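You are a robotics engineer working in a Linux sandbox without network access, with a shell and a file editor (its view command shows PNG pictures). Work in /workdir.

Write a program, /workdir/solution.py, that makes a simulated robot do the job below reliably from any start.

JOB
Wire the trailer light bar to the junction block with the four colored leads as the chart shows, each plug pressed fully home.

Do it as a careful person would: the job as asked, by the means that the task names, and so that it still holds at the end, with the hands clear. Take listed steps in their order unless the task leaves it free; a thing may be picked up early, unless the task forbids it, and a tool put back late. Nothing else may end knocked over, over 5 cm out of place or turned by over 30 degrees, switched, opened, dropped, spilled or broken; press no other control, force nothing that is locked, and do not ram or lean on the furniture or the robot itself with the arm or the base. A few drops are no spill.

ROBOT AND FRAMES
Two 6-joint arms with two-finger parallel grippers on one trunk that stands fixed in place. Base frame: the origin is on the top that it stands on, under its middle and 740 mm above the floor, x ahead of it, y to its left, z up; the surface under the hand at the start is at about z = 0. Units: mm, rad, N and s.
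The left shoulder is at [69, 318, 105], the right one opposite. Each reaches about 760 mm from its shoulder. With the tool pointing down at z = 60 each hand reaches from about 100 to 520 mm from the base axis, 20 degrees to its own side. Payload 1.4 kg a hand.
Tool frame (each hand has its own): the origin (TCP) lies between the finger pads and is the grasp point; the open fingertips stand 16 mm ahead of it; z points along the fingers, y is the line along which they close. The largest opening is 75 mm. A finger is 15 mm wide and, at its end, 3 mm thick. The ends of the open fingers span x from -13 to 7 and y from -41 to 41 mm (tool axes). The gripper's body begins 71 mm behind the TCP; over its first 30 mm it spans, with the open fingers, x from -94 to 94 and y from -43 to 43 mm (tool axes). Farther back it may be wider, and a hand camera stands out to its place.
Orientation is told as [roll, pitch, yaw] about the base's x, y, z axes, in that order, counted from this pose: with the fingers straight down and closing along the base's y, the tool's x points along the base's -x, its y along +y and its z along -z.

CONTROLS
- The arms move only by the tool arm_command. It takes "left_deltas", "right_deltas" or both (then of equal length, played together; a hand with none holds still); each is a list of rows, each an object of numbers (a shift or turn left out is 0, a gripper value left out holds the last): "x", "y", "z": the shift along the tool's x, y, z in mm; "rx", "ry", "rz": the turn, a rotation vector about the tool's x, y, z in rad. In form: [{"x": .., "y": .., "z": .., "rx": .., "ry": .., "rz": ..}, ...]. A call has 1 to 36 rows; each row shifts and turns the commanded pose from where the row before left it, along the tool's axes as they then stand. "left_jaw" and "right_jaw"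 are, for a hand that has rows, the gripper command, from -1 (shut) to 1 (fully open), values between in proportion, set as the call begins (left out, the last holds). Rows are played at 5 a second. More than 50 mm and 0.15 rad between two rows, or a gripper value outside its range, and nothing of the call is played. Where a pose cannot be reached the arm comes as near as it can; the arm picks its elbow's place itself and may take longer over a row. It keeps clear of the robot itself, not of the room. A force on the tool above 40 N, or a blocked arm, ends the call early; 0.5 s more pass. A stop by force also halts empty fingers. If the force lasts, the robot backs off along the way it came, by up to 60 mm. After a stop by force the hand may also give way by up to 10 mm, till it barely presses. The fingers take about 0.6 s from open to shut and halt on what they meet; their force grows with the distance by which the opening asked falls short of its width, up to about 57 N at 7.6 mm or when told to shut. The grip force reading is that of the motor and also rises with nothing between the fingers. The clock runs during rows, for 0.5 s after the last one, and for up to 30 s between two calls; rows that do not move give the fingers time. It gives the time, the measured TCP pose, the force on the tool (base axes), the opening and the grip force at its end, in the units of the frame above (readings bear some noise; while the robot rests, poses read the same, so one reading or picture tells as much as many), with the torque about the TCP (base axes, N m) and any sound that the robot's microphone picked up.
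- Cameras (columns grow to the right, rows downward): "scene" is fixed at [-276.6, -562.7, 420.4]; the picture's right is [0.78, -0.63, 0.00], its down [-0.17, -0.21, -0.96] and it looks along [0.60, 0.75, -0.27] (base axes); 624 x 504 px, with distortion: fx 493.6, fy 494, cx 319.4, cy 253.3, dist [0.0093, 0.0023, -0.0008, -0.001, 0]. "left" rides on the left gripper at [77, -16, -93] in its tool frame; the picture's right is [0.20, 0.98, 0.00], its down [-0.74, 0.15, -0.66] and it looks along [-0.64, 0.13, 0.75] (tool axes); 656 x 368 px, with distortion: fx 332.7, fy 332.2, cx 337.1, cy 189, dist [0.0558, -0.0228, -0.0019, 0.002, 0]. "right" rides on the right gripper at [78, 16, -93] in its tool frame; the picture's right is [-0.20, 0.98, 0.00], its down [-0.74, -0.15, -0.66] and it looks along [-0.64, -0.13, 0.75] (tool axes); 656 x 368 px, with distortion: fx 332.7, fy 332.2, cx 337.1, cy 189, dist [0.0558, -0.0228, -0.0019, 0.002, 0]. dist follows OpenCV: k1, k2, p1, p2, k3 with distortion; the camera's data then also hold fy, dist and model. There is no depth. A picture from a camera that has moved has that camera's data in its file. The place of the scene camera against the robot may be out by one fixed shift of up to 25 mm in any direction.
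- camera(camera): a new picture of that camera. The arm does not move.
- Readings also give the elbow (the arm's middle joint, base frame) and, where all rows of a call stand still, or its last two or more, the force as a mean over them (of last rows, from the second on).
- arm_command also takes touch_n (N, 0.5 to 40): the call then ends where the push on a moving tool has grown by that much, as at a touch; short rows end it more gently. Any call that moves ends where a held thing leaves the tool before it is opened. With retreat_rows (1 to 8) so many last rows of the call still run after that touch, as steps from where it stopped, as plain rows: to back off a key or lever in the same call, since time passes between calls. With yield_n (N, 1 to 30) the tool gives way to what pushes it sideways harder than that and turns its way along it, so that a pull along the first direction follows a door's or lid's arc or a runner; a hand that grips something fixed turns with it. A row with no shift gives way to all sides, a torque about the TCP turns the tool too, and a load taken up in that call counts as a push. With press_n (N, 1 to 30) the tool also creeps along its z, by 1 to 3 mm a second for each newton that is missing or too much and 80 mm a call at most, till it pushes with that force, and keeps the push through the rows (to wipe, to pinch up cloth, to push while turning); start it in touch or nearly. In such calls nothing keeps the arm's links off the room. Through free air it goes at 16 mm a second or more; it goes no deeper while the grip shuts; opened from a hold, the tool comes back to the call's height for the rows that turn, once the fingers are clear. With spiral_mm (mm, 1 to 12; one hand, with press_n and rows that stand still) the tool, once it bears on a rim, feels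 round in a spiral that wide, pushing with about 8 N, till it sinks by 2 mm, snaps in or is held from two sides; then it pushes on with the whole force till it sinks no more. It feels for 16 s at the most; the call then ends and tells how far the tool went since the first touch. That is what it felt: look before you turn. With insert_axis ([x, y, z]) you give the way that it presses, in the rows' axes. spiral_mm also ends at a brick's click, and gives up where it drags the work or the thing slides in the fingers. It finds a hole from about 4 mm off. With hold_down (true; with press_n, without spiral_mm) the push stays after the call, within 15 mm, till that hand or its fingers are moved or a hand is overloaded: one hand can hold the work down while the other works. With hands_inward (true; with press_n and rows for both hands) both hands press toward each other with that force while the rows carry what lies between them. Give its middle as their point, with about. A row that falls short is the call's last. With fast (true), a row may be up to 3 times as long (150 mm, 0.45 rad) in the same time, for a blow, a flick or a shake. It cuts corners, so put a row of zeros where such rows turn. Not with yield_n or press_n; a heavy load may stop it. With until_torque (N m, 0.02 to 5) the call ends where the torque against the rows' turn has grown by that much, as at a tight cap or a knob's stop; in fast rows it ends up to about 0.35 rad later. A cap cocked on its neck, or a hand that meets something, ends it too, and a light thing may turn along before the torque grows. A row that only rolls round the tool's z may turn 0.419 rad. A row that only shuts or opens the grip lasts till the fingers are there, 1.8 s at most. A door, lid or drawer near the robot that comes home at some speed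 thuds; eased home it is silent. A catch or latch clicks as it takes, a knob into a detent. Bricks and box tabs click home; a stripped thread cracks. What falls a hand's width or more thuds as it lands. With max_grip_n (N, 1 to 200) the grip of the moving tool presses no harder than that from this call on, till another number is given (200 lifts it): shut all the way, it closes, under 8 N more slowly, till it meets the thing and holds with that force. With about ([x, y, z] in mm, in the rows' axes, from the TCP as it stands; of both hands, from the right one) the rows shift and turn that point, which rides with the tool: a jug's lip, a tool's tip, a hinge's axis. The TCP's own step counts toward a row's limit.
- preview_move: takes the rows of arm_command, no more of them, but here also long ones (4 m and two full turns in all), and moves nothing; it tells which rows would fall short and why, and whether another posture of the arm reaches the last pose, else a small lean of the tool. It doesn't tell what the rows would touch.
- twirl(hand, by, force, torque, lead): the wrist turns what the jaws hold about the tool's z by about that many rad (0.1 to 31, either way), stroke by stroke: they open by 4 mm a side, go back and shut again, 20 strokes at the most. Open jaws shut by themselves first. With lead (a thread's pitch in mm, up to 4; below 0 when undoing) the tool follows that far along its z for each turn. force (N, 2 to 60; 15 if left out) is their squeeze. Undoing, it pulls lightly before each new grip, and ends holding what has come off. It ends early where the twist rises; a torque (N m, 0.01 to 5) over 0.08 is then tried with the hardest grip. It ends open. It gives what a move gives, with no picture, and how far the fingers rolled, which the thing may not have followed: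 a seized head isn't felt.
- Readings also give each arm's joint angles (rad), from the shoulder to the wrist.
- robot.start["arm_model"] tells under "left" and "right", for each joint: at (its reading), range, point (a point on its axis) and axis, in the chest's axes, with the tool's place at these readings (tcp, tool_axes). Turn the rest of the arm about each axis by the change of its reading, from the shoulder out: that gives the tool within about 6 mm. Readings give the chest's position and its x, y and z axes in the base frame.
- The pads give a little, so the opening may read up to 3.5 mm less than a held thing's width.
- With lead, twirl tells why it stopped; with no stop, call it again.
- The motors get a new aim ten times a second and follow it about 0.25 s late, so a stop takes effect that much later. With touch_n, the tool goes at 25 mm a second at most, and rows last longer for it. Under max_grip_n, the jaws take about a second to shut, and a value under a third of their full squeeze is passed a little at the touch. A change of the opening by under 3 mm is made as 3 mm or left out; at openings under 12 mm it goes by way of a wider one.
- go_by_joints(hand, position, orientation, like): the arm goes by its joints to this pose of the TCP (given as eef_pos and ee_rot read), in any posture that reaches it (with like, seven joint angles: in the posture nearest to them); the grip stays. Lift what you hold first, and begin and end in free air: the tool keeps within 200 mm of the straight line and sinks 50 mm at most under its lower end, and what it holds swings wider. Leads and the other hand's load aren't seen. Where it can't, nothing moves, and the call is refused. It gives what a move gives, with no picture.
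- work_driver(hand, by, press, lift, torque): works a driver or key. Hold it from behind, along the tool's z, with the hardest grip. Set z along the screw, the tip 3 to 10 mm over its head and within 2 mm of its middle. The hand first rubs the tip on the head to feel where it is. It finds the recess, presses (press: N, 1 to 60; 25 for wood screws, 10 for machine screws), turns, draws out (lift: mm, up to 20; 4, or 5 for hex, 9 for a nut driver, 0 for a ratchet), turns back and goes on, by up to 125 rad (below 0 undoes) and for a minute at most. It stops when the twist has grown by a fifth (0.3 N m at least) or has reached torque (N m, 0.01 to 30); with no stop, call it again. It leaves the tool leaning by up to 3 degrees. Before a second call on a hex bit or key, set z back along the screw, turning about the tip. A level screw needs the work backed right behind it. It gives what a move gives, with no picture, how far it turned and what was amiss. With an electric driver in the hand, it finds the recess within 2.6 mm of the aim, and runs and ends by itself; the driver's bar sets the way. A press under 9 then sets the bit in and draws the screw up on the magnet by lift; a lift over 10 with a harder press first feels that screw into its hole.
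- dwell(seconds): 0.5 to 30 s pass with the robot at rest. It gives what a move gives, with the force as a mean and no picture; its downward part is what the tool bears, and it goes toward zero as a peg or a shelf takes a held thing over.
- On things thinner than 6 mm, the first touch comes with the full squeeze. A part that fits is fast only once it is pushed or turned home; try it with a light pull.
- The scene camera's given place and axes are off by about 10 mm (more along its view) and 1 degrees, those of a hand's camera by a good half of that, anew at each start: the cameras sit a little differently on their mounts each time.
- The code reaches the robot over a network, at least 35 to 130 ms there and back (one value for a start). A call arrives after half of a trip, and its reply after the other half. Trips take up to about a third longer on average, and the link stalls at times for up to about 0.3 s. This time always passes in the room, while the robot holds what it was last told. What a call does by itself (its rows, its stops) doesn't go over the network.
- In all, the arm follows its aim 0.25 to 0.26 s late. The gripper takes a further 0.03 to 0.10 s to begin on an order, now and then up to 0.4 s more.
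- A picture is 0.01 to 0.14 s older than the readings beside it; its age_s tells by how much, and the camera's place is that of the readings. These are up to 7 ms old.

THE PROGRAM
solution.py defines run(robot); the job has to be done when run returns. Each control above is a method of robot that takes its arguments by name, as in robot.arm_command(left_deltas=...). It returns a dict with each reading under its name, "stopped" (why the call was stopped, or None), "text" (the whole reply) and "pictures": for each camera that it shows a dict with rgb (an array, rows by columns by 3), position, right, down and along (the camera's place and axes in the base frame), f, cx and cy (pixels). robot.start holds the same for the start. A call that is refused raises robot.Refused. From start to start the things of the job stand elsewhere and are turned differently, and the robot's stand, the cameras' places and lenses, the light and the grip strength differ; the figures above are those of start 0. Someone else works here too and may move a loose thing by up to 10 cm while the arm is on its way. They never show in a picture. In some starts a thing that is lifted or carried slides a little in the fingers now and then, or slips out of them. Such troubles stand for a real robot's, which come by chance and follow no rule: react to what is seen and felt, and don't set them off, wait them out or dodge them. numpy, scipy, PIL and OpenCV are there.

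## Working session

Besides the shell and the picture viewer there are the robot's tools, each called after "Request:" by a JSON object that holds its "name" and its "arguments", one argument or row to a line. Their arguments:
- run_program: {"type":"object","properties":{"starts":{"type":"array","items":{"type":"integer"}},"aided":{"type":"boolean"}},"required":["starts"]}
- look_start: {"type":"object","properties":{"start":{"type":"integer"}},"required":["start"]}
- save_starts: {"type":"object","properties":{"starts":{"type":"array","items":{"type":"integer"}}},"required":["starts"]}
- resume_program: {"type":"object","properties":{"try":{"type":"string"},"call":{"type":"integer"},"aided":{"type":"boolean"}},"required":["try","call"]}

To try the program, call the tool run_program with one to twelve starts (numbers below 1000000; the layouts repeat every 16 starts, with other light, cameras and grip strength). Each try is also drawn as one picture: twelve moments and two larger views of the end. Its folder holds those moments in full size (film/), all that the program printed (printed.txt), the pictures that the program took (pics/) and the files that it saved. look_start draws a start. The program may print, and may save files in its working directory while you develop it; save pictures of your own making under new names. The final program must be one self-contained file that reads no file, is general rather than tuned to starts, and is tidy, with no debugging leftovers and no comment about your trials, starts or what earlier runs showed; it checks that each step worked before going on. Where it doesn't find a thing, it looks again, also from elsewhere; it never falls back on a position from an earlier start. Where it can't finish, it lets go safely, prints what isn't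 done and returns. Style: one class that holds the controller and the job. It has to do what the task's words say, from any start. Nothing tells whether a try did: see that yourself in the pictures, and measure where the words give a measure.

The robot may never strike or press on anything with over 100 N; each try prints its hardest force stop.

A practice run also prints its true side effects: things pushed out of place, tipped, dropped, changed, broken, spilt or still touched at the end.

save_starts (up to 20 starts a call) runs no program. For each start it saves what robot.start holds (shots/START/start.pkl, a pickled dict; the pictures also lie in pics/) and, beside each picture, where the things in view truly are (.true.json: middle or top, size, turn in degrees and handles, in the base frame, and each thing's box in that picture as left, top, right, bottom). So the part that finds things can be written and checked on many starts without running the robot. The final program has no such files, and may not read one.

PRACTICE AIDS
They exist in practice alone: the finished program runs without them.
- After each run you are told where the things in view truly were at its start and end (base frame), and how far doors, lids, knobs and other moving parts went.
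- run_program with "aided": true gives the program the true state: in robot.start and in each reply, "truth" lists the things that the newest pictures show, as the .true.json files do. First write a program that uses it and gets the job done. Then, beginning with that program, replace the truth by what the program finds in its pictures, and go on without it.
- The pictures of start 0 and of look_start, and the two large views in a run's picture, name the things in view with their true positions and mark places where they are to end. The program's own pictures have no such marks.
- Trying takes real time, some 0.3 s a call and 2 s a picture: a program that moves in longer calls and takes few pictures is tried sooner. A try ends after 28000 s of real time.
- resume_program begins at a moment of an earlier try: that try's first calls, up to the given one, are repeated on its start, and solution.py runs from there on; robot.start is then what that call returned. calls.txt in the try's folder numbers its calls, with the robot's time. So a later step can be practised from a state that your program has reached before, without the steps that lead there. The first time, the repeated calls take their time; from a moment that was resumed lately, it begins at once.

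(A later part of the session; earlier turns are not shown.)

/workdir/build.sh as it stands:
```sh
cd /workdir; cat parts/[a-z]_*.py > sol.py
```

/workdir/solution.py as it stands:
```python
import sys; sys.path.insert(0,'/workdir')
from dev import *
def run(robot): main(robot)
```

```bash
cd /workdir && cp -r parts tmp/parts_054 && python sm.py runs/054_start* | grep -v -E "^#[0-9]+ \w+ \w+: v[0-9]+ pick\([^)]*\)( sq[0-9]+>[0-9.]+)? piv OK$|^real|^#[0-9]+ :"; cat t23.py
```

```text
== 054_start50
#3 yellow 3: v13 pick(42,94 245d a79) sq15>15.1 !does not sit well in the fingers laid[ -0 160 9] 240
#11 brown TAIL: v29 pick(-61,101 194d a90) q1 laid[-100 140 9] 180
RESULT 8 8 1:w54/0 2:b54/0 3:y55/2 4:g54/0 GROUND:w54/0 LEFT:y54/0 RIGHT:g54/0 TAIL:b54/0 t 645.6
== 054_start59
#12 green RIGHT: v31 pick(35,-215 115d a79) piv [stop:force] OK
#15 green 4: v37 pick(38,-172 168d a90) sq15>15.1 !does not sit well in the fingers laid[ -20 -180 9] 200
RESULT 8 8 1:w54/0 2:b54/0 3:y54/0 4:g54/0 GROUND:w54/0 LEFT:y54/0 RIGHT:g54/0 TAIL:b54/1 t 614.9
== 054_start60
#9 brown TAIL: v25 pick(-76,88 199d a70) q1 !slipped out on the way
#11 brown TAIL: v28 pick(-76,87 18d a79) q3 laid[-100 140 9] 220
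#13 brown TAIL: v31 pick(-93,135 176d a70) !the hand did not get down to the brown plug
#26 white 1: v58 pick(-55,-109 172d a70) !the hand did not get down to the white plug
#27 white 1: v61 pick(-54,-108 172d a90) q3 laid[-120 -100 9] 160
RESULT 8 8 1:w54/0 2:b54/1 3:y54/0 4:g54/0 GROUND:w54/1 LEFT:y54/1 RIGHT:g54/1 TAIL:b54/0 t 737.6
== 054_start62
#9 brown TAIL: v25 pick(-90,113 182d a61) !does not sit well in the fingers laid[-120 80 9] 220
#14 green RIGHT: v35 pick(9,-151 111d a79) piv [stop:force] OK
#23 white 1: v53 pick(-75,-104 144d a70) sq15>15.8 !does not sit well in the fingers laid[-120 -60 9] 140
RESULT 8 8 1:w54/0 2:b54/1 3:y54/0 4:g54/1 GROUND:w54/0 LEFT:y54/0 RIGHT:g54/0 TAIL:b54/1 t 656.1
== 054_start64
#21 white 1: v49 pick(-46,-117 171d a70) sq15>14.4 !is held too near its pin laid[-100 -140 9] 180
RESULT 8 8 1:w54/0 2:b54/0 3:y54/0 4:g54/0 GROUND:w54/0 LEFT:y54/0 RIGHT:g54/1 TAIL:b54/0 t 634.1
== 054_start65
#9 brown TAIL: v30 pick(82,-30 90d a116) !is out of reach
#10 brown TAIL: v33 pick(82,-37 270d a116) q3 [stop:left] !slipped out on the way
#12 brown TAIL: v36 pick(82,5 279d a116) q3 !was missed
#13 brown TAIL: v39 pick(82,-21 268d a107) q3 [stop:left] !slipped out on the way
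#15 brown TAIL: v42 pick(82,-23 270d a116) q3 laid[-100 -100 9] 140
#17 brown TAIL: v45 pick(-82,-113 189d a70) !the hand did not get down to the brown plug
#18 brown TAIL: v48 pick(-86,-101 178d a90) q3 !was missed
#19 brown TAIL: v52 pick(-75,-78 193d a79) q2 [reach] [reach] !the hand did not get down to the brown plug
#26 white GROUND: v67 pick(-111,-192 101d a79) piv [stop:force] OK
RESULT 7 7 1:w54/0 2:b54/0 3:y54/0 4:g54/0 GROUND:w54/1 LEFT:y54/0 RIGHT:g54/1 t 749.7
#33 brown TAIL: v83 pick(-77,-80 197d a90) q2 laid[-140 -120 9] 220
#35 brown TAIL: v86 pick(-76,-92 203d a90) !was missed
#36 brown TAIL: v89 pick(-95,-86 175d a90) [stop:left] !slipped out
#38 brown TAIL: v93 pick(4,-133 161d a79) !was missed
#39 brown TAIL: v96 pick(-0,-111 319d a79) sq8>0.0 !was missed
#40 brown TAIL: v99 pick(25,-145 195d a90) !does not sit well in the fingers laid[ -20 -180 9] 220
#42 brown TAIL: v104 pick(16,-162 197d a79) [stop:left] !slipped out
RESULT 8 8 1:w54/1 2:b54/1 3:y54/0 4:g54/1 GROUND:w55/1 LEFT:y54/0 RIGHT:g55/3 TAIL:b54/0 t 1091.0
== 054_start72
#9 brown TAIL: v25 pick(-68,91 203d a90) q1 !slipped out on the way
#11 brown TAIL: v28 pick(-71,92 191d a90) [reach] sq15>0.0 !was missed
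#12 brown TAIL: v31 pick(-71,95 193d a90) q2 laid[-120 160 9] 140
RESULT 8 8 1:w54/0 2:b54/1 3:y54/0 4:g54/0 GROUND:w54/1 LEFT:y54/0 RIGHT:g54/0 TAIL:b54/1 t 647.3
== 054_start73
#18 white GROUND: v46 pick(-139,-176 175d a90) q3 laid[-140 -240 9] 180
#20 white GROUND: v49 pick(-131,-155 161d a61) sq15>15.4 !does not sit well in the fingers laid[-160 -100 9] 120
#22 white GROUND: v53 pick(-181,-228 24d a61) !is out of reach
RESULT 8 8 1:w54/0 2:b54/1 3:y54/1 4:g54/0 GROUND:w54/0 LEFT:y54/0 RIGHT:g54/0 TAIL:b54/0 t 717.6
== 054_start74
#3 yellow 3: v13 pick(49,134 219d a90) sq8>13.3 [stop:left] !slipped out
#4 yellow 3: v16 pick(55,121 195d a90) q1 !the hand did not get down to the yellow plug
#11 brown TAIL: v31 pick(-96,114 357d a79) !does not sit well in the fingers laid[-100 60 9] 240
RESULT 8 8 1:w54/0 2:b54/1 3:y54/1 4:g54/0 GROUND:w54/0 LEFT:y54/0 RIGHT:g54/0 TAIL:b54/1 t 654.1
== 054_start77
#0 yellow LEFT: v7 pick(72,185 263d a70) piv fail OK
#4 yellow 3: v14 pick(63,141 203d a79) q1 laid[-20 160 9] 160
#12 brown TAIL: v29 pick(-71,91 199d a90) q1 laid[-120 140 9] 180
#20 green 4: v44 pick(63,-143 120d a70) sq8>0.0 !was missed
#21 green 4: v47 pick(59,-134 125d a90) q3 laid[ -20 -160 9] 200
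#29 white 1: v62 pick(32,-204 195d a90) !slipped out
#31 white 1: v66 pick(5,-141 154d a79) sq15>15.5 !does not sit well in the fingers laid[ -60 -140 9] 180
#33 white 1: v70 pick(-12,-150 167d a79) sq15>16.2 !does not sit well in the fingers laid[ -60 -140 9] 160
RESULT 8 8 1:w54/0 2:b54/0 3:y54/0 4:g54/1 GROUND:w54/0 LEFT:y55/0 RIGHT:g55/2 TAIL:b54/0 t 923.5
== 054_start78
RESULT 8 8 1:w54/0 2:b54/0 3:y54/0 4:g54/0 GROUND:w54/0 LEFT:y54/0 RIGHT:g54/0 TAIL:b54/0 t 635.3
== 054_start79
#15 green 4: v37 pick(78,-197 98d a90) q3 laid[ 20 -160 9] 100
RESULT 8 8 1:w54/0 2:b54/0 3:y54/0 4:g54/0 GROUND:w54/0 LEFT:y54/0 RIGHT:g54/1 TAIL:b54/0 t 666.6
import sys,glob,pickle,re,numpy as np
from sol import SOCKETS
for run in sys.argv[1:]:
    d=pickle.load(open(run+'/views.pkl','rb')); V=d['views']; H={}
    dep=re.findall(r"PRESS True(.*?)depth (\S+)\n(?:.*\n){1,3}DONE \w+ (\w+)",open(run+'/log.txt').read()); dep={n:(x,'snap' in s) for s,x,n in dep}
    for i,v in enumerate(V):
        if v['fixture'] is None: continue
        y0=270 if v['fixture'][0][1]>245 else 220
        for t in v['truth']:
            if 'plug' in t['name']:
                c=np.array(t['centre'])-[258,y0,0]
                for k in v['seated']:
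                    if np.hypot(*(c[:2]-SOCKETS[k]))<5 and 45<c[2]<66:
                        s=f"{c[2]:.0f}/{t.get('tilt')}"; L=H.setdefault(k,[])
                        if not L or L[-1][1]!=s: L.append((i,s))
    for k,L in H.items():
        if any(s[:2]!='54' for i,s in L): print(run[-11:],k,dep.get(k),' '.join(f'{i}:{s}' for i,s in L)[:150])
```

```bash
cd /workdir && sh build.sh && cp sol.py solution.py && wc -l solution.py && sed -n 1,420p solution.py
```

```text
1433 solution.py
"""Wires the trailer light bar to the junction block with the left arm.

Each plug is found with the hand camera, picked off the bench, stood upright in
the fingers against the end of the block, and pressed into its socket.
"""
import re
from collections import namedtuple
from types import SimpleNamespace

import cv2
import numpy as np
from scipy.ndimage import map_coordinates, maximum_filter
from scipy.spatial.transform import Rotation

UP = np.array([0.0, 0.0, 1.0])
DOWN = np.diag([-1.0, 1.0, -1.0])

# The left arm: shoulder, link lengths, wrist point in the tool frame, joint ranges and stiffness.
SHOULDER = np.array([60.0, 300.0, 105.0])
UPPER_ARM, FOREARM, WRIST_LINK, ELBOW_SET = 264.0, 252.3, 74.0, 0.2403
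WRIST = np.array([-44.0, 0.0, -166.3])
LOWER = np.array([-2.583, -1.536, 0.035, -1.536, 0.035, -2.059])
UPPER = np.array([3.019, 2.059, 3.054, 1.536, 3.107, 2.059])
STIFFNESS = np.array([80.0, 80.0, 80.0, 10.0, 10.0, 10.0]) * 1000

# Spheres (x, y, z, radius) in the tool frame; those of a finger count y from its pad.
HAND = np.array([
    [83, -19, -104, 20], [44, -15, -117, 20], [-10, 25, -84, 22], [-10, -25, -84, 24],
    [-70, 25, -88, 25], [-70, -25, -88, 25], [-40, 0, -90, 30], [-44, 0, -135, 34]], float)
FINGER = np.array([
    [4, 1.5, 13, 2.5], [-5, 1.5, 13, 2.5], [3, 3, 2, 3.5], [-8, 3, 2, 3.5], [-19, 2, 2, 3],
    [1, 5, -12, 5], [-14, 4, -12, 5], [-32, 3, -12, 4], [-2, 8, -30, 8], [-25, 6, -30, 8],
    [-48, 4, -30, 6], [-7, 14, -54, 14], [-40, 10, -54, 13], [-70, 6, -54, 9]], float)
FINGER_SECTIONS = np.array([[[6, 0, 16], [6, 3, 16], [-6, 3, 16], [-6, 0, 16]],
                            [[7, 0, -8], [7, 8, -8], [-28, 4, -8], [-28, 0, -8]],
                            [[8, 0, -52], [8, 29, -52], [-80, 8, -52], [-80, 0, -52]],
                            [[8, 0, -70], [8, 29, -70], [-80, 8, -70], [-80, 0, -70]]], float)
FINGERTIP = np.array([6.0, 1.65, 15.5])

# The fixture, in its own frame: origin between block sockets 2 and 3, x toward the bar.
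SOCKET_Z, RING_RADIUS = 40.0, 9.5
SOCKETS = {"1": (0, 69), "2": (0, 23), "3": (0, -23), "4": (0, -69),
           "LEFT": (158, 150), "TAIL": (158, 50), "GROUND": (158, -50), "RIGHT": (158, -150)}
# Boxes (x from, x to, y from, y to, top): block, its tabs and feed cable, bar, socket boxes, lamps, feet, chart.
BLOCK_END, BAR_FRONT = 93.0, 90.0
SOLIDS = np.array([
    [-44, 18, -BLOCK_END, BLOCK_END, 40], [-25, -2, -113, 113, 7], [18, 52, -9, 9, 30],
    [BAR_FRONT, 190, -365, 365, 26], [143, 173, -165, -135, 40], [143, 173, -65, -35, 40],
    [143, 173, 35, 65, 40], [143, 173, 135, 165, 40], [98, 185, 192, 362, 52], [98, 185, -362, -192, 52],
    [75, 90, 257, 287, 9], [75, 90, -287, -257, 9],
    [205, 450, -320, 320, 50], [230, 450, -320, 320, 140], [270, 450, -320, 320, 280]], float)
LEAD_LENGTH, FLAT = 470.0, 14.1
CHART = {"white": ("1", "GROUND"), "brown": ("2", "TAIL"),
         "yellow": ("3", "LEFT"), "green": ("4", "RIGHT")}
TINTS = {"white": (-0.16, -0.19), "brown": (0.14, -0.08), "yellow": (0.0, 0.6), "green": (-0.55, 0.2)}
ORDER = (("yellow", "LEFT"), ("yellow", "3"), ("brown", "2"), ("brown", "TAIL"),
         ("green", "RIGHT"), ("green", "4"), ("white", "GROUND"), ("white", "1"))

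# Openings of the fingers, heights at which the hand travels, and the joint angles at which it ends, clear of the work.
OPEN, WIDE, FULL = 25.0, 40.0, 75.0
TRANSIT, OVERHEAD = 165.0, 225.0
PARK = np.array([-1.1, 0.15, 1.2, 1.45, 1.57, 0.0])
SNAG_FORCE, TOUCH_GIVE = 11.0, 0.4
# How a route may be bent: in swing, reach, height, pitch, wrist yaw and roll.
DETOURS = (np.arange(-2, 3) * 0.15, np.arange(-3, 7) * 25, (0, -25, -50), np.arange(-2, 3) * 0.15, 0, 0)
# Where the pin feels for a hole, from the socket's middle.
FEELERS = ((0, 0), (0, 0), (2, 0), (-2, 0), (0, 2.5), (0, -2.5), (4, 0), (-4, 0))
# Points of the tool: where it takes a plug, and the front corner of the fingertips.
PINCH, NAIL = np.array([0.0, 0.0, 11.0]), np.array([6.0, 0.0, 16.0])
UPRIGHT = np.array([2.5, 0.0, 41.5, 0.38])
# Ways to take a lying plug: the hand's quarter turns from the pin's direction, cost, opening, and the choice
# of distances behind the plug's middle, tilts, leans and shifts. Only the first way leads on to a socket.
Way = namedtuple("Way", "quarter cost jaw backs tilts leans shifts")
LEANS = (0, 0.15, -0.15, 0.3, -0.3)
BY_BODY = Way(0, 0.0, OPEN, (8.5,), (0.5, 0.35, 0.2, 0), LEANS, (0, 3, -3))
WAYS = (BY_BODY, Way(2, 3.5, OPEN, (0,), (0.5, 0.35, 0.2, 0, -0.25), LEANS, (0, 3, -3)),
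        *(Way(quarter, 4.0, WIDE, (0,), (0, 0.2, -0.15, -0.3, -0.45), (0, 0.12, -0.12), (0, 4, -4, 7, -7))
          for quarter in (1, 3)),
        *(Way(quarter, 5.5, OPEN, (32, 45, 60), (0.55, 0.3, 0, -0.25), LEANS, (0,)) for quarter in (0, 2)))

# A plug, in its own frame (origin in the middle of the body, z toward the pin), as convex parts.
PIN_TIP, PIN_RADIUS, SHOULDER_Z = 24.0, 2.5, 14.0
BALL, HEEL = PIN_TIP - PIN_RADIUS, 34.0
ROUND = np.array([[np.cos(a), np.sin(a)] for a in np.arange(12) * np.pi / 6])
SQUARE = np.array([[a * x, b * y] for x, y in ((7, 5.7), (5.7, 7)) for a in (-1, 1) for b in (-1, 1)])
PLUG = [np.array([[x, y, z] for outline, z in part for x, y in outline]) for part in (
    ((SQUARE, SHOULDER_Z), (SQUARE, -14)), ((4.4 * ROUND, -14), (2.6 * ROUND, -24)),
    ((2.2 * ROUND, -24), (2.2 * ROUND, -34)), ((2.5 * ROUND, SHOULDER_Z), (2.5 * ROUND, PIN_TIP - 0.7)))]
FACE = np.array([[5, y, z] for y in (-3.5, 0, 3.5) for z in (-11, -5.5, 0, 5.5, 11)] + [[2, 0, -17], [2, 0, -21]])


def turn(vector):
    return Rotation.from_rotvec(vector).as_matrix()


def turn_between(a, b):
    """The rotation vector, in the axes of a, that takes a to b."""
    return Rotation.from_matrix(np.swapaxes(a, -1, -2) @ b).as_rotvec()


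def unit(v):
    return v / np.linalg.norm(v, axis=-1, keepdims=True)


def heading(angle):
    return np.stack([np.cos(angle), np.sin(angle), np.zeros_like(angle)], -1)


def wrap(angle):
    return np.angle(np.exp(1j * angle))


def grid(*values):
    return [g.ravel() for g in np.meshgrid(*values)]


def hand_frame(azimuth, tilt, lean=0.0):
    """Tool axes with the camera side toward azimuth and the fingers tilted toward it."""
    angles = np.stack(np.broadcast_arrays(azimuth + np.pi, lean, tilt), -1)
    return Rotation.from_euler("ZXY", angles).as_matrix() @ DOWN


def linkage(q):
    """Tool position and axes, then shoulder, elbow and wrist, for joint angles (..., 6)."""
    q = np.asarray(q, float)
    out = heading(-q[..., 0])
    side = np.cross(UP, out)

    def link(angle):
        return np.sin(angle)[..., None] * out + np.cos(angle)[..., None] * UP

    shoulder = SHOULDER + 20 * out
    elbow = shoulder + UPPER_ARM * link(q[..., 1])
    wrist = elbow + FOREARM * link(q[..., 1] + q[..., 2] - ELBOW_SET)
    last = link(q[..., 1:4].sum(-1))
    hinge = np.cross(side, last)
    z = last * np.sin(q[..., 4:5]) - side * np.cos(q[..., 4:5])
    x = hinge * np.cos(q[..., 5:6]) - np.cross(z, hinge) * np.sin(q[..., 5:6])
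    axes = np.stack([x, np.cross(z, x), z], -1)
    return wrist + WRIST_LINK * last - axes @ WRIST, axes, shoulder, elbow, wrist


def forward(q):
    return linkage(q)[:2]


def inverse(position, axes):
    """Joint angles for tool poses; NaN where out of reach."""
    w = position + axes @ WRIST - SHOULDER
    azimuth = np.arctan2(w[..., 1], w[..., 0])
    out = heading(azimuth)
    side = np.cross(UP, out)
    x, z = axes[..., 0], axes[..., 2]
    pitch = np.arctan2((z * out).sum(-1), z[..., 2]) % (2 * np.pi)
    last = np.sin(pitch)[..., None] * out + np.cos(pitch)[..., None] * UP
    hinge = np.cross(side, last)
    yaw = np.pi / 2 + np.arcsin(np.clip((z * side).sum(-1), -1, 1))
    roll = -np.arctan2((x * np.cross(z, hinge)).sum(-1), (x * hinge).sum(-1))
    w = w - WRIST_LINK * last - 20 * out
    reach, height = (w * out).sum(-1), w[..., 2]
    cosine = (reach ** 2 + height ** 2 - UPPER_ARM ** 2 - FOREARM ** 2) / (2 * UPPER_ARM * FOREARM)
    bend = np.arccos(np.where(abs(cosine) <= 1, cosine, np.nan))
    lift = np.arctan2(reach, height) - np.arctan2(FOREARM * np.sin(bend), UPPER_ARM + FOREARM * cosine)
    bend = bend + ELBOW_SET
    return np.stack([-azimuth, lift, bend, pitch - lift - bend, yaw, roll], -1)


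def box_distance(points, low, high):
    d = np.maximum(low - points, points - high)
    return np.linalg.norm(np.maximum(d, 0), axis=-1) + np.minimum(d.max(-1), 0)


def segment_distance(points, a, b):
    d = b - a
    t = np.clip(((points - a) * d).sum(-1) / (d * d).sum(-1), 0, 1)
    return np.linalg.norm(points - a - t[..., None] * d, axis=-1)


def sample(image, pixels):
    return map_coordinates(image, [pixels[..., 1], pixels[..., 0]], order=1, mode="nearest")


def ramp(value, zero, one):
    return np.clip((value - zero) / (one - zero), 0, 1)


def hull_distance(corners, pixels):
    """Signed distance of pixels from the convex hull of corners, negative inside."""
    hull = corners[cv2.convexHull(corners.astype(np.float32), returnPoints=False)[:, 0]]
    normals = unit(np.roll(hull, -1, 0) - hull + 1e-9)[:, ::-1] * [1, -1]
    return (pixels @ normals.T - (normals * hull).sum(1)).max(-1)


class Trouble(Exception):
    """A step did not work out."""


class Wiring:
    """The controller of the left arm and the job."""

    def __init__(self, robot):
        self.robot = robot
        self.state = robot.start
        self.command = self.reading()
        self.band = np.full(6, 0.009)
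        self.lead = np.zeros(6)
        self.doubt = 0.5
        self.adrift = False
        self.heard = ""
        self.offset = np.zeros(6)
        picture = robot.start["pictures"]["left"]
        position, axes = forward(self.command)
        view = np.array([picture["right"], picture["down"], picture["along"]]).T
        self.nominal_mount = (axes.T @ (picture["position"] - position),
                              Rotation.from_matrix(axes.T @ view).as_matrix())
        self.mount = self.nominal_mount
        self.lens = np.array([[picture["f"], 0, picture["cx"]], [0, picture["fy"], picture["cy"]], [0, 0, 1]])
        self.distortion = np.array(picture["dist"], float)
        self.size = picture["rgb"].shape[1::-1]
        self.fixture = None
        self.sightings, self.tips, self.first_views = [], [], []
        self.bench = None
        self.seated = {}
        self.hold = None
        self.loose = {colour: [] for colour in CHART}
        self.way = BY_BODY
        self.tried = []
        self.random = np.random.default_rng(0)

    # ---------------------------------------------------------------- motion

    def reading(self):
        axes = Rotation.from_euler("xyz", self.state["left_ee_rot"]).as_matrix() @ DOWN
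        joints = np.delete(np.array(self.state["left_joint angles"], float), 2)
        return (joints + inverse(np.array(self.state["left_eef_pos"], float), axes)) / 2

    def joints(self):
        return self.reading() + self.offset

    def pose(self):
        return forward(self.joints())

    def opening(self):
        return float(self.state["left_opening"])

    def force(self):
        return np.linalg.norm(self.state["left_ft_force"])

    def play(self, commands, jaw=None, force=None, pause=0):
        """Sends joint commands as rows; tells whether all of them were played."""
        while True:
            position, axes = forward(np.vstack([self.command, commands]))
            shifts = np.einsum("nji,nj->ni", axes[:-1], np.diff(position, axis=0))
            turns = turn_between(axes[:-1], axes[1:])
            long = np.flatnonzero((np.linalg.norm(shifts, axis=1) > 48) | (np.linalg.norm(turns, axis=1) > 0.145))
            if not len(long):
                break
            before = np.vstack([self.command, commands])[long]
            commands = np.insert(commands, long, (before + commands[long]) / 2, axis=0)
        commands = np.vstack([commands] + [commands[-1]] * pause)
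        rows = np.vstack([np.hstack([shifts, turns]), np.zeros((pause, 6))])
        extra = {} if jaw is None else {"left_jaw": jaw / 37.5 - 1}
        if force is not None:
            extra["max_grip_n"] = force
        for first in range(0, len(rows), 36):
            deltas = [dict(zip(("x", "y", "z", "rx", "ry", "rz"), row.tolist())) for row in rows[first:first + 36]]
            self.state = self.robot.arm_command(left_deltas=deltas, **extra)
            played = np.vstack([self.command, commands[first:first + 36]])
            self.command = played[-1]
            self.heard += "".join(re.findall(r"heard.*", self.state["text"]))
            short = re.search(r"out of reach.*?row (\d+)", self.state["text"])
            if short or self.state["stopped"]:
                pressing = short and not self.state["stopped"] and self.force() > 8
                self.command = played[int(short[1]) - 1] if pressing else self.reading()
                self.lead, self.adrift = np.zeros(6), True
                return False
        return True

    def anchor(self):
        """Makes the robot's commanded pose known again after a call was cut short."""
        here = self.reading()
        try:
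            self.state = self.robot.go_by_joints(
                hand="left", position=list(self.state["left_eef_pos"]), orientation=list(self.state["left_ee_rot"]),
                like=list(self.state["left_joint angles"]))
        except self.robot.Refused:
            return
        self.command, self.lead, self.doubt, self.adrift = here, np.zeros(6), 0.3, False

    def follow(self, path, free=True, **options):
        """Moves through joint poses, leading each joint by what its friction holds back."""
        path = np.atleast_2d(path) - self.offset
        last, side, commands = self.reading(), np.zeros(6), []
        start = last
        for q in path:
            moves = abs(q - last) > 0.0012
            side = np.where(moves, np.sign(q - last), side)
            last = np.where(moves, q, last)
            commands.append(q + np.where(side != 0, side * self.band, self.lead))
        done = self.play(np.array(commands), **options)
        if done:
            lag = self.command - self.reading()
            if free and self.force() < 6:
                steady = (path[-1] - np.vstack([start, path])[max(0, len(path) - 3)]) * side > 0.012
                surprise = np.where(steady, lag - side * self.band, 0)
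                self.command = self.command - self.doubt * surprise
                self.band = np.clip(self.band + 0.15 * (1 - self.doubt) * surprise * side, 0.003, 0.03)
                self.doubt = max(0.7 * self.doubt, 0.1)
            self.lead = np.clip(self.command - self.reading(), -self.band, self.band)
        return done

    def line(self, position, axes=None, point=np.zeros(3), step=20.0):
        """The joint path on which a point of the tool goes straight to position."""
        start, start_axes = self.pose()
        start = start + start_axes @ point
        swing = np.zeros(3) if axes is None else turn_between(start_axes, axes)
        count = int(max(np.linalg.norm(position - start), 200 * np.linalg.norm(swing)) / step) + 1
        t = np.arange(1, count + 1)[:, None] / count
        frames = start_axes @ turn(t * swing)
        path = inverse(start + t * (position - start) - frames @ point, frames)
        if not (self.joint_margin(path) > 0).all():
            raise Trouble("a straight move is out of reach")
        return path

    def unload(self):
        """Takes the push off the tool without moving it."""
        count = int(abs(self.command - self.reading()).max() / 0.05) + 1
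        self.play(np.linspace(self.command, self.reading(), count + 1)[1:])
        self.lead = np.zeros(6)

    def deflection(self, q, point, force):
        """How far the joints' aim must lie beyond q for a point of the tool to push with force."""
        position, axes = forward(q[..., None, :] + 1e-5 * np.eye(7, 6, -1))
        places = position + axes @ point
        return (places[..., 1:, :] - places[..., :1, :]) @ force / 1e-5 / STIFFNESS

    def push(self, place, axes, point, force):
        """Pushes a point of the tool down on place with that force."""
        goal = inverse(place - axes @ point, axes)
        aim = goal - self.offset + force * self.deflection(goal, point, -UP)
        return self.play(np.linspace(self.command, aim, 3 + int(abs(aim - self.command).max() / 0.02))[1:])

    def where(self, point):
        position, axes = self.pose()
        return position + axes @ point

    def grip(self, jaw, force=None, pause=3):
        return self.play(self.command[None], jaw=jaw, force=force, pause=pause)

    # -------------------------------------------------------------- planning

    def joint_margin(self, q):
        q = q - self.offset
        return np.nan_to_num(np.minimum(q - LOWER, UPPER - q).min(-1), nan=-1.0)

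    def to_fixture(self, points):
        return (points - self.fixture[0]) @ self.fixture[1]

    def from_fixture(self, points):
        return np.asarray(points, float) @ self.fixture[1].T + self.fixture[0]

    def socket(self, name):
        return self.from_fixture([*SOCKETS[name], SOCKET_Z])

    @staticmethod
    def spheres(position, axes, opening):
        finger = FINGER + [0, opening / 2, 0, 0]
        balls = np.vstack([HAND, finger, finger * [1, -1, 1, 1]])
        return position[..., None, :] + balls[:, :3] @ np.swapaxes(axes, -1, -2), balls[:, 3]

    def body_clearance(self, q, opening):
        """How far the hand stays from the robot itself, as the robot reckons it."""
        position, axes, shoulder, elbow, wrist = linkage(q - self.offset)
        centres, radii = self.spheres(position, axes, opening)
        radii = np.maximum(radii, 8)
        foot = SHOULDER * [1, 1, 0]
        gaps = [segment_distance(centres, shoulder[..., None, :], elbow[..., None, :]) - 30,
                segment_distance(centres, foot, shoulder[..., None, :] + 6 * UP) - 44,
                box_distance(centres, foot - [34, 103, 0], foot + [34, 103, 58]),
                np.linalg.norm(centres[..., :2], axis=-1) - 55]
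        mast = np.linalg.norm(wrist[..., :2], axis=-1) - 70
        return np.minimum((np.min(gaps, 0) - radii).min(-1), mast)

    def room_gaps(self, q, opening):
        """How far each sphere stays from the fixture, the chart, seated plugs and, fingertips apart, the bench."""
        centres, radii = self.spheres(*forward(q), opening)
        gap = np.where(radii > 3.5, centres[..., 2], 99)
        if self.fixture is not None:
            local = self.to_fixture(centres)
            plugs = [(u - 8, u + 8, v - 8, v + 8, SOCKET_Z + 42) for u, v in map(SOCKETS.get, self.seated)]
            for u0, u1, v0, v1, top in [*SOLIDS, *plugs]:
                gap = np.minimum(gap, box_distance(local, np.array([u0, v0, -50]), np.array([u1, v1, top])))
        return gap - radii

    def room_clearance(self, q, opening):
        return self.room_gaps(q, opening).min(-1)

    def feasible(self, q, opening, room=5.0, body=5.0, margin=0.04):
        good = self.joint_margin(q) > margin
        good[good] = self.body_clearance(q[good], opening) > body
        good[good] = self.room_clearance(q[good], opening) > room
        return good

    @staticmethod
    def polar(q):
        """A pose as swing, reach, height, pitch, wrist yaw and roll."""
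        position = forward(q)[0]
        return np.array([q[0], (position - SHOULDER) @ heading(-q[0]), position[2], q[1:4].sum(), q[4], q[5]])

    def unpolar(self, poses):
        """Joint angles for polar poses; the fingers lean outward where the wrist would pass its stop."""
        pitch = poses[:, 3].copy()
        out = heading(-poses[:, 0])
        for _ in range(12):
            q = np.column_stack([poses[:, 0], np.zeros((len(poses), 2)), pitch, poses[:, 4:]])
            position, axes = forward(q)
            position = position + (poses[:, 1] - ((position - SHOULDER) * out).sum(1))[:, None] * out
            position[:, 2] = poses[:, 2]
            q = inverse(position, axes)
            pitch -= np.nan_to_num(np.maximum(q[:, 3] - self.offset[3] - UPPER[3] + 0.035, 0)) * 0.7
```

```bash
cd /workdir && sed -n 420,800p solution.py
```

```text
            pitch -= np.nan_to_num(np.maximum(q[:, 3] - self.offset[3] - UPPER[3] + 0.035, 0)) * 0.7
        return q

    def route(self, goal, height, opening, pace):
        """A clear joint path to goal: up to height, across and down, bent round what is in the way."""
        a, b = self.polar(self.joints()), self.polar(goal)
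        stops = [a, *np.maximum([a, b], [-9, 0, height, -9, -9, -9]), b]
        poses = []
        for p, n in zip(stops, stops[1:]):
            length = np.linalg.norm((n - p) * [max(p[1], n[1], 250), 1, 1, 200, 250, 250])
            count = int(np.ceil(length / (30 * pace)))
            poses += [p + (n - p) * (i + 1) / count for i in range(count)]
        if len(poses) < 2:
            return goal[None]
        for detours in (np.zeros((1, 6)), np.column_stack(grid(*DETOURS))):
            q = self.unpolar((np.array(poses[:-1])[:, None] + detours).reshape(-1, 6)).reshape(-1, len(detours), 6)
            good, gaps = self.joint_margin(q) > 0.01, np.full(q.shape[:2], -999.0)
            gaps[good] = np.minimum(self.body_clearance(q[good], opening), self.room_clearance(q[good], opening) + 6)
            if gaps[:, 0].min() > 12 and len(detours) == 1:
                return np.vstack([q[:, 0], goal])
        shifts = detours * [200, 1, 1, 170, 0, 0]
        sizes, steps = np.linalg.norm(shifts, axis=1), np.linalg.norm(shifts[:, None] - shifts, axis=2)
        steps = (steps / 40) ** 2 + 1e3 * (steps > 56)
        total, links = steps[sizes.argmin()], []
        for costs in 0.5 * np.maximum(14 - gaps, 0) ** 2 + (sizes - 2 * shifts[:, 2]) / 100:
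            onward = (total + costs)[:, None] + steps
            total = onward.min(0)
            links.append(onward.argmin(0))
        chosen = [sizes.argmin()]
        for link in links[::-1]:
            chosen.insert(0, link[chosen[0]])
        chosen = np.arange(len(q)), chosen[:-1]
        if gaps[chosen].min() < 0:
            raise Trouble("no clear way for the arm")
        return np.vstack([q[chosen], goal])

    def travel(self, goal, height=TRANSIT, jaw=None):
        """Goes to goal; with a plug in hand it goes in stages, and back again if a lead pulls."""
        if self.adrift:
            self.anchor()
        opening = self.opening() if jaw is None else max(jaw, self.opening())
        start, path = self.joints(), self.route(goal, height, opening, 1.2 if self.hold is None else 0.9)
        stages = 1 if self.hold is None else (len(path) + 4) // 5
        for stage in np.array_split(np.arange(len(path)), stages):
            done = self.follow(path[stage], jaw=jaw)
            if self.hold is not None and not self.holding():
                raise Trouble("the plug slipped out on the way")
            if self.force() > SNAG_FORCE:
                self.follow(np.vstack([start, path[:stage[-1]]])[::-1], free=False)
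                raise Trouble("a lead caught on the way")
            if not done:
                raise Trouble("the arm was stopped on its way")

    def vantage(self, target, distance, azimuth=None, tilt=0.6, height=130.0):
        """Joint angles from which the camera sees target, ahead of the fingers, from about that distance."""
        azimuths, tilts, leans, distances, sides = grid(
            np.radians(np.arange(0, 360, 10)), np.radians(np.arange(-20, 41, 10)), np.radians(np.arange(-30, 31, 10)),
            distance * np.array([1, 1.15, 1.3, 1.5]), [0, -0.3, 0.3, -0.6, 0.6])
        axes = hand_frame(azimuths, tilts, leans)
        sights = unit(np.outer(sides, [1, 0, 0]) + [0, -0.22, 1]) @ self.mount[1].T
        position = target - np.einsum("nij,nj->ni", axes, self.mount[0] + distances[:, None] * sights)
        q = inverse(position, axes)
        cost = 1.5 * abs(tilts - tilt) + 1.5 * abs(leans) + 2 * np.log(distances / distance) + 10 * abs(sides)
        if azimuth is None:
            cost = cost + 0.3 * np.linalg.norm(q - self.joints(), axis=1)
        else:
            cost = cost + abs(wrap(azimuths - azimuth))
        order = np.argsort(cost)
        order = order[position[order, 2] > height]
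        order = order[self.joint_margin(q[order]) > 0.05]
        for batch in np.array_split(order, len(order) // 600 + 1):
            for k in batch[self.feasible(q[batch], FULL, room=20, body=15)]:
                if self.clear_of_arm({"q": q[k] - self.offset}, target, 20):
                    return q[k]
        raise Trouble("no place to look from")
    # ---------------------------------------------------------------- camera

    def look(self):
        picture = self.robot.camera(camera="left")["pictures"]["left"]
        return {"rgb": picture["rgb"].astype(np.float32), "q": self.reading(), "opening": self.opening()}

    def camera(self, view):
        position, axes = forward(view["q"] + self.offset)
        return position + axes @ self.mount[0], axes @ self.mount[1]

    def project(self, points, camera):
        p = (points - camera[0]) @ camera[1]
        depth = np.maximum(p[..., 2], 1.0)
        x, y = np.clip(p[..., 0] / depth, -1.6, 1.6), np.clip(p[..., 1] / depth, -1.6, 1.6)
        k1, k2, p1, p2 = self.distortion[:4]
        r = np.minimum(x * x + y * y, 2.0)
        gain = 1 + r * (k1 + r * k2)
        bent = np.stack([x * gain + 2 * p1 * x * y + p2 * (r + 2 * x * x),
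                         y * gain + 2 * p2 * x * y + p1 * (r + 2 * y * y)], -1)
        return bent * np.diag(self.lens)[:2] + self.lens[:2, 2]

    def rays(self, pixels):
        flat = cv2.undistortPoints(np.array(pixels, float).reshape(-1, 1, 2), self.lens, self.distortion)[:, 0]
        return np.column_stack([flat, np.ones(len(flat))])

    @staticmethod
    def cast(rays, camera, height):
        """Where rays of the camera meet the level plane at height."""
        d = np.einsum("...ij,...j->...i", camera[1], rays)
        return camera[0] + d * ((height - camera[0][..., 2:]) / d[..., 2:])

    def in_picture(self, pixels, border=2):
        return ((pixels > border) & (pixels < np.array(self.size) - 1 - border)).all(-1)

    def top_view(self, image, camera, height, low, high):
        """The picture laid on a level plane at 1 mm a pixel, rows along x, and where it is valid."""
        x, y = np.mgrid[low[0]:high[0], low[1]:high[1]]
        points = np.stack([x, y, np.full(x.shape, height)], -1)
        pixels = self.project(points, camera).astype(np.float32)
        valid = self.in_picture(pixels) & (unit(points - camera[0])[..., 2] < -0.33)
        return cv2.remap(image, pixels, None, cv2.INTER_LINEAR, borderMode=cv2.BORDER_REPLICATE), valid

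    # ----------------------------------------------------------- calibration

    @staticmethod
    def yellowness(rgb):
        return np.maximum(np.minimum(rgb[..., 0], 1.15 * rgb[..., 1]) - rgb[..., 2], 0)

    def trace_ring(self, yellow, camera, centre, least=0.7):
        """The middle of a socket's yellow ring and the rays to its rim, or None."""
        spokes = heading(np.arange(32) * np.pi / 16)
        radii = RING_RADIUS + np.arange(-3, 3.01, 0.2)
        for _ in range(3):
            pixels = self.project(centre + spokes[:, None] * radii[:, None], camera)
            profile = sample(yellow, pixels)
            drop = np.maximum(profile[:, :-2] - profile[:, 2:], 0) ** 3
            reach = (drop * radii[1:-1]).sum(1) / (drop.sum(1) + 1e-6)
            inner, outer = profile[:, :5].mean(1), profile[:, -5:].mean(1)
            clear = self.in_picture(pixels).all(1) & (inner - outer > 12) & (outer < 0.5 * inner)
            design = np.column_stack([spokes[:, :2], np.ones(32)])
            for limit in (1.2, 0.7, 0.45):
                if clear.mean() < least:
                    return None
                weights = design[clear].T @ design[clear] + np.diag([0, 0, 4])
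                fit = np.linalg.solve(weights, design[clear].T @ (reach[clear] - RING_RADIUS))
                clear &= abs(design @ fit + RING_RADIUS - reach) < limit
            rim = centre + spokes[clear] * reach[clear, None]
            centre = centre + [fit[0], fit[1], 0]
        if clear.mean() < least or abs(fit[2]) > 1.3:
            return None
        return centre, unit((rim - camera[0]) @ camera[1])

    def find_rings(self, view):
        camera, yellow = self.camera(view), self.yellowness(view["rgb"])
        low = np.array([100, -100])
        top, valid = self.top_view(yellow, camera, SOCKET_Z, low, (560, 650))
        radius = np.hypot(*np.mgrid[-13:14, -13:14])
        template = np.clip(np.minimum(radius - 4.0, RING_RADIUS - radius) + 0.5, 0, 1).astype(np.float32)
        score = cv2.matchTemplate(top, template, cv2.TM_CCOEFF_NORMED) * valid[13:-13, 13:-13]
        peaks = np.argwhere((score > 0.6) & (score == cv2.dilate(score, np.ones((15, 15)))))
        rings = [self.trace_ring(yellow, camera, np.array([*(low + 13 + p), SOCKET_Z])) for p in peaks[:60]]
        return [ring for ring in rings if ring is not None]

    def name_rings(self, rings):
        """Tells which socket each ring is; finds the fixture from their pattern if it is still unknown."""
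        names = list(SOCKETS)
        pattern = np.array([complex(*SOCKETS[name]) for name in names])
        seen = np.array([complex(*centre[:2]) for centre, _ in rings])
        if self.fixture is None:
            guesses = [(seen[i] - pattern[k] * spin, spin)
                       for i in range(len(seen)) for j in range(i) for k in range(8) for m in range(8) if k != m
                       for spin in [(seen[i] - seen[j]) / (pattern[k] - pattern[m])]
                       if abs(abs(spin) - 1) < 0.12 and spin.real > 0.5]
        else:
            origin, spin = complex(*self.fixture[0][:2]), complex(*self.fixture[1][:2, 0])
            guesses = [(s - p * spin, spin) for s in seen for p in pattern if abs(s - p * spin - origin) < 20]
        best = (0, {}, None)
        for origin, spin in guesses:
            gaps = abs(seen[:, None] - origin - pattern * spin)
            score = np.maximum(1 - (gaps.min(0) / 9) ** 2, 0).sum()
            if score > best[0]:
                found = {names[k]: rings[gaps[:, k].argmin()][1] for k in np.flatnonzero(gaps.min(0) < 9)}
                best = (score, found, (np.array([origin.real, origin.imag, 0]), turn(np.angle(spin) * UP)))
        if self.fixture is None:
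            if len(best[1]) < 5:
                return {}
            self.fixture = best[2]
        return best[1]

    def adjust(self):
        """Fits the joints' zeros, the camera's mount and the fixture's place to all sightings."""
        count = len(self.sightings)
        rims = [(i, SOCKETS[name], rays) for i, (_, rings) in enumerate(self.sightings) for name, rays in rings.items()]
        index = np.concatenate([[i] * len(rays) for i, _, rays in rims])
        places = np.concatenate([[(*place, SOCKET_Z)] * len(rays) for _, place, rays in rims])
        rays = np.concatenate([rays for _, _, rays in rims])
        angles = np.array([q for q, _ in self.sightings])

        def unpack(x):
            return ((self.nominal_mount[0] + x[6:9], self.nominal_mount[1] @ turn(x[9:12])),
                    (x[12:15], turn(x[15] * UP)))

        def errors(x):
            mount, fixture = unpack(x)
            position, axes = forward(angles + x[:6] + x[17:].reshape(-1, 6))
            camera = (position + axes @ mount[0])[index], (axes @ mount[1])[index]
            centres = places @ fixture[1].T + fixture[0]
            miss = np.linalg.norm(self.cast(rays, camera, centres[:, 2:]) - centres, axis=1) - RING_RADIUS - x[16]
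            tips = [(unit((tip - mount[0]) @ mount[1]) - ray) / 0.002 for tip, ray in self.tips]
            return np.concatenate([miss * 500 / np.linalg.norm(centres - camera[0], axis=1), *tips])

        # Unknowns: joint zeros, mount shift and turn, fixture place and turn, ring size, each view's joint play.
        spread = np.r_[0.003, 0.008, 0.008, 0.05, 0.02, 0.05, [5] * 3, [0.008] * 3,
                       1e3, 1e3, 4, 1, 0.2, [0.003] * (6 * count)]
        x = np.r_[self.offset, self.mount[0] - self.nominal_mount[0],
                  turn_between(self.nominal_mount[1], self.mount[1]),
                  self.fixture[0], turn_between(np.eye(3), self.fixture[1])[2], 0, np.zeros(6 * count)]
        for step in range(7):
            e = errors(x)
            jacobian = np.zeros((len(e), len(x)))
            for k in range(17):
                jacobian[:, k] = (errors(x + 1e-6 * (np.arange(len(x)) == k)) - e) / 1e-6
            for i in range(count):
                rows = np.flatnonzero(index == i)
                jacobian[rows, 17 + 6 * i:23 + 6 * i] = jacobian[rows, :6]
            weighted = jacobian.T / (1 + (e / (2 + 30 * 0.3 ** step)) ** 2)
            x -= np.linalg.solve(weighted @ jacobian + np.diag(spread ** -2), weighted @ e + x / spread ** 2)
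        self.offset = x[:6]
        self.mount, self.fixture = unpack(x)

    def learn(self, view):
        rings = self.name_rings(self.find_rings(view))
        if len(rings) >= 2:
            self.sightings.append((view["q"], rings))
            self.adjust()
        return rings

    def find_fingertips(self, views):
        """Sights the fingertips: they are what stays dark in all of the views."""
        red = np.mean([view["rgb"][..., 0] for view in views], 0)
        half = np.mean([view["opening"] for view in views]) / 2
        tips = []
        for side in (-1, 1):
            tip = FINGERTIP * [1, side, 1] + [0, side * half - 0.5, 0]
            steps = np.arange(-12, 12, 0.25)
            pixels = self.project(tip, self.mount) + np.stack(np.meshgrid(steps, steps), -1)
            patch = sample(red, pixels)
            dark, light = np.percentile(patch[-16:], 15), np.median(patch[:32, 24:72])
            labels = cv2.connectedComponents((patch < 0.55 * dark + 0.45 * light).astype(np.uint8))[1]
            rows, columns = np.nonzero(labels == labels[-1, patch[-1].argmin()])
            end = columns[rows < rows.min() + 8]
            if light > 1.3 * dark and rows.min() > 8 and np.ptp(end) < 45:
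                tips.append((tip, unit(self.rays(pixels[rows.min(), int(round(end.mean()))])[0])))
        return tips

    # ---------------------------------------------------------- seeing plugs

    def learn_bench(self, views):
        """The bench's colour, against which the leads' colours are judged."""
        points = self.from_fixture([[u, v, 0] for u in range(-140, -60, 8) for v in range(-280, 280, 8)])
        colours = []
        for view in views:
            pixels = self.project(points, self.camera(view))
            u, v = pixels[self.in_picture(pixels)].astype(int).T
            colours.append(view["rgb"][v, u][self.finger_mask(view)[v, u] == 0])
        self.bench = np.median(np.log(np.vstack(colours) + 1), 0)

    def tints(self, view):
        """How much redder, warmer and lighter than the bench each pixel is."""
        logs = np.log(cv2.GaussianBlur(view["rgb"], (0, 0), 0.8) + 1) - self.bench
        return logs[..., 0] - logs[..., 1], logs[..., 1] - logs[..., 2], logs[..., 1]

    def likeness(self, view, colour):
        """How much each pixel looks like a lead of that colour, from 0 to 1."""
        red, warm, light = self.tints(view)
        if colour == "green":
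            like = ramp(red + 0.3 * np.maximum(warm - 0.3, 0), -0.22, -0.45) * ramp(warm - red, 0.15, 0.35)
        elif colour == "yellow":
            like = ramp(warm - 0.7 * red, 0.12, 0.4) * ramp(red, -0.45, -0.32) * ramp(red, 0.25, 0.12)
        elif colour == "brown":
            like = ramp(red - 0.35 * warm + 0.05 * light, 0.04, 0.11) * ramp(red, 0.55, 0.4) * ramp(warm, 0.35, 0.2)
        else:
            like = (ramp(red + warm, -0.1, -0.26) * ramp(red, -0.4, -0.3) * ramp(warm, 0.1, 0)
                    * ramp(light, -0.35, 0.05))
        return like.astype(np.float32)

    def finger_mask(self, view, margin=2):
        mask = np.zeros(self.size[::-1], np.uint8)
        for side in (-1, 1):
            sections = (FINGER_SECTIONS + [0, view["opening"] / 2, 0]) * [1, side, 1]
            for pair in zip(sections, sections[1:]):
                corners = self.project(np.vstack(pair), self.mount)
                cv2.fillConvexPoly(mask, cv2.convexHull(np.round(corners).astype(np.int32)), 1)
        mask[-30:, self.size[0] // 4:] = 1
        return cv2.dilate(mask, np.ones((2 * margin + 1,) * 2))

    def solid_mask(self, view, boxes):
        """The pixels that boxes of the fixture's frame cover."""
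        mask, camera = np.zeros(self.size[::-1], np.uint8), self.camera(view)
        for u0, u1, v0, v1, top in boxes:
            cuts = np.linspace(v0, v1, int((v1 - v0) / 60) + 2)
            for ends in zip(cuts, cuts[1:]):
                corners = self.from_fixture([[u, v, z] for u in (u0, u1) for v in ends for z in (9, top)])
                if (unit(corners - camera[0]) @ camera[1][:, 2]).min() > 0.25:
                    pixels = np.round(self.project(corners, camera)).astype(np.int32)
                    cv2.fillConvexPoly(mask, cv2.convexHull(pixels), 1)
        return mask

    def hiding_mask(self, view, raised):
        """The pixels in which no loose plug is sought, be it on the bench or raised on the fixture."""
        seated = [(u - 10, u + 10, v - 10, v + 10, SOCKET_Z + 40) for u, v in map(SOCKETS.get, self.seated)]
        solids = SOLIDS[-3:] if raised else SOLIDS[SOLIDS[:, 4] > 8] + [-1, 1, -1, 1, 1]
        return self.finger_mask(view) | self.solid_mask(view, seated + list(solids))

    def clear_of_arm(self, view, points, margin=0):
        """Tells whether the camera sees points past the robot's own upper arm."""
        shoulder, elbow = linkage(view["q"])[2:4]
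        rays = np.linspace(self.camera(view)[0], points, 40)
        return segment_distance(rays, shoulder - 30 * UP, elbow).min(0) > 42 + margin

    def shows(self, view, points):
        """Tells at which points a view would show a plug well."""
        camera = self.camera(view)
        pixels = self.project(points, camera)
        masks = [sample(cv2.dilate(self.hiding_mask(view, raised), np.ones((11, 11))), pixels) for raised in (0, 1)]
        return (self.in_picture(pixels, 20) & (np.where(points[:, 2] > 25, masks[1], masks[0]) == 0)
                & (unit(points - camera[0])[:, 2] < -0.7) & self.clear_of_arm(view, points, 10))

    def surface(self, points):
        """The height of the bench or the fixture under points."""
        local = self.to_fixture(points)
        u, v = local[..., 0], local[..., 1]
        height = np.zeros(u.shape)
        for u0, u1, v0, v1, top in SOLIDS:
            height = np.maximum(height, top * ((u > u0) & (u < u1) & (v > v0) & (v < v1)))
        return height + self.fixture[0][2]

    def fit_plug(self, like, hidden, camera, pose_of, spread, widths):
        """Fits a plug's outline to a likeness picture; pose_of turns the unknowns into its pose.

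        Gives the unknowns and the overlap of outline and picture, from 0 to 1.
        """
        def outline(x, pixels):
            centre, axes = pose_of(x)
            return [hull_distance(self.project(centre + part @ axes.T, camera), pixels) for part in PLUG]

        def errors(x):
            drawn = ramp(np.min(outline(x[:-1], pixels)[:3], 0) - x[-1], width * scale, -width * scale)
            return drawn - seen

        spread = np.append(spread, 0.35)
        x = np.zeros(len(spread))
        for width in widths:
            centre, axes = pose_of(x[:-1])
            scale = self.lens[0, 0] / max((centre - camera[0]) @ camera[1][:, 2], 60)
            corners = self.project(centre + np.vstack(PLUG) @ axes.T, camera)
            low = np.maximum(corners.min(0) - 6 * scale, 0).astype(int)
            high = np.minimum(corners.max(0) + 6 * scale, self.size).astype(int)
            stride = max(1, int(width * scale / 1.5))
            pixels = np.mgrid[low[0]:max(high[0], low[0]):stride, low[1]:max(high[1], low[1]):stride].reshape(2, -1).T
            parts = outline(x[:-1], pixels)
            near = (np.min(parts[:3], 0) < (3 + width) * scale) & (parts[3] > 0.5 * scale)
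            pixels = pixels[near & (hidden[pixels[:, 1], pixels[:, 0]] == 0)]
            if len(pixels) * stride ** 2 < 250 * scale ** 2:
                return x[:-1], 0.0
            seen = like[pixels[:, 1], pixels[:, 0]]
            for _ in range(5):
                e = errors(x)
                jacobian = np.stack([(errors(x + 0.01 * step) - e) / 0.01 for step in np.diag(spread)], 1)
                gain = 2.0 * stride ** 2
                normal = gain * jacobian.T @ jacobian + np.eye(len(x))
                step = np.linalg.solve(normal, gain * jacobian.T @ e + x / spread)
                x = np.clip(x - spread * np.clip(step, -0.7, 0.7), -2.5 * spread, 2.5 * spread)
        drawn = errors(x) + seen
        return x[:-1], np.minimum(drawn, seen).sum() / (np.maximum(drawn, seen).sum() + 1e-6)

    @staticmethod
    def lying(direction, pitch=0.0):
        """The axes of a plug that lies with its pin toward direction."""
        return hand_frame(direction, np.pi / 2 - pitch)

    def find_plugs(self, view, colour, near=None, raised=False):
        """The plugs of a colour that lie on the bench, or on the fixture, as (overlap, middle, pin's direction)."""
        camera, like, hidden = self.camera(view), self.likeness(view, colour), self.hiding_mask(view, raised)
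        x, y = np.mgrid[20:470:2, -250:780:2] if near is None else np.mgrid[-40:41:2, -40:41:2] + near[:2, None, None]
        points = np.stack([x, y, np.zeros(x.shape)], -1)
```

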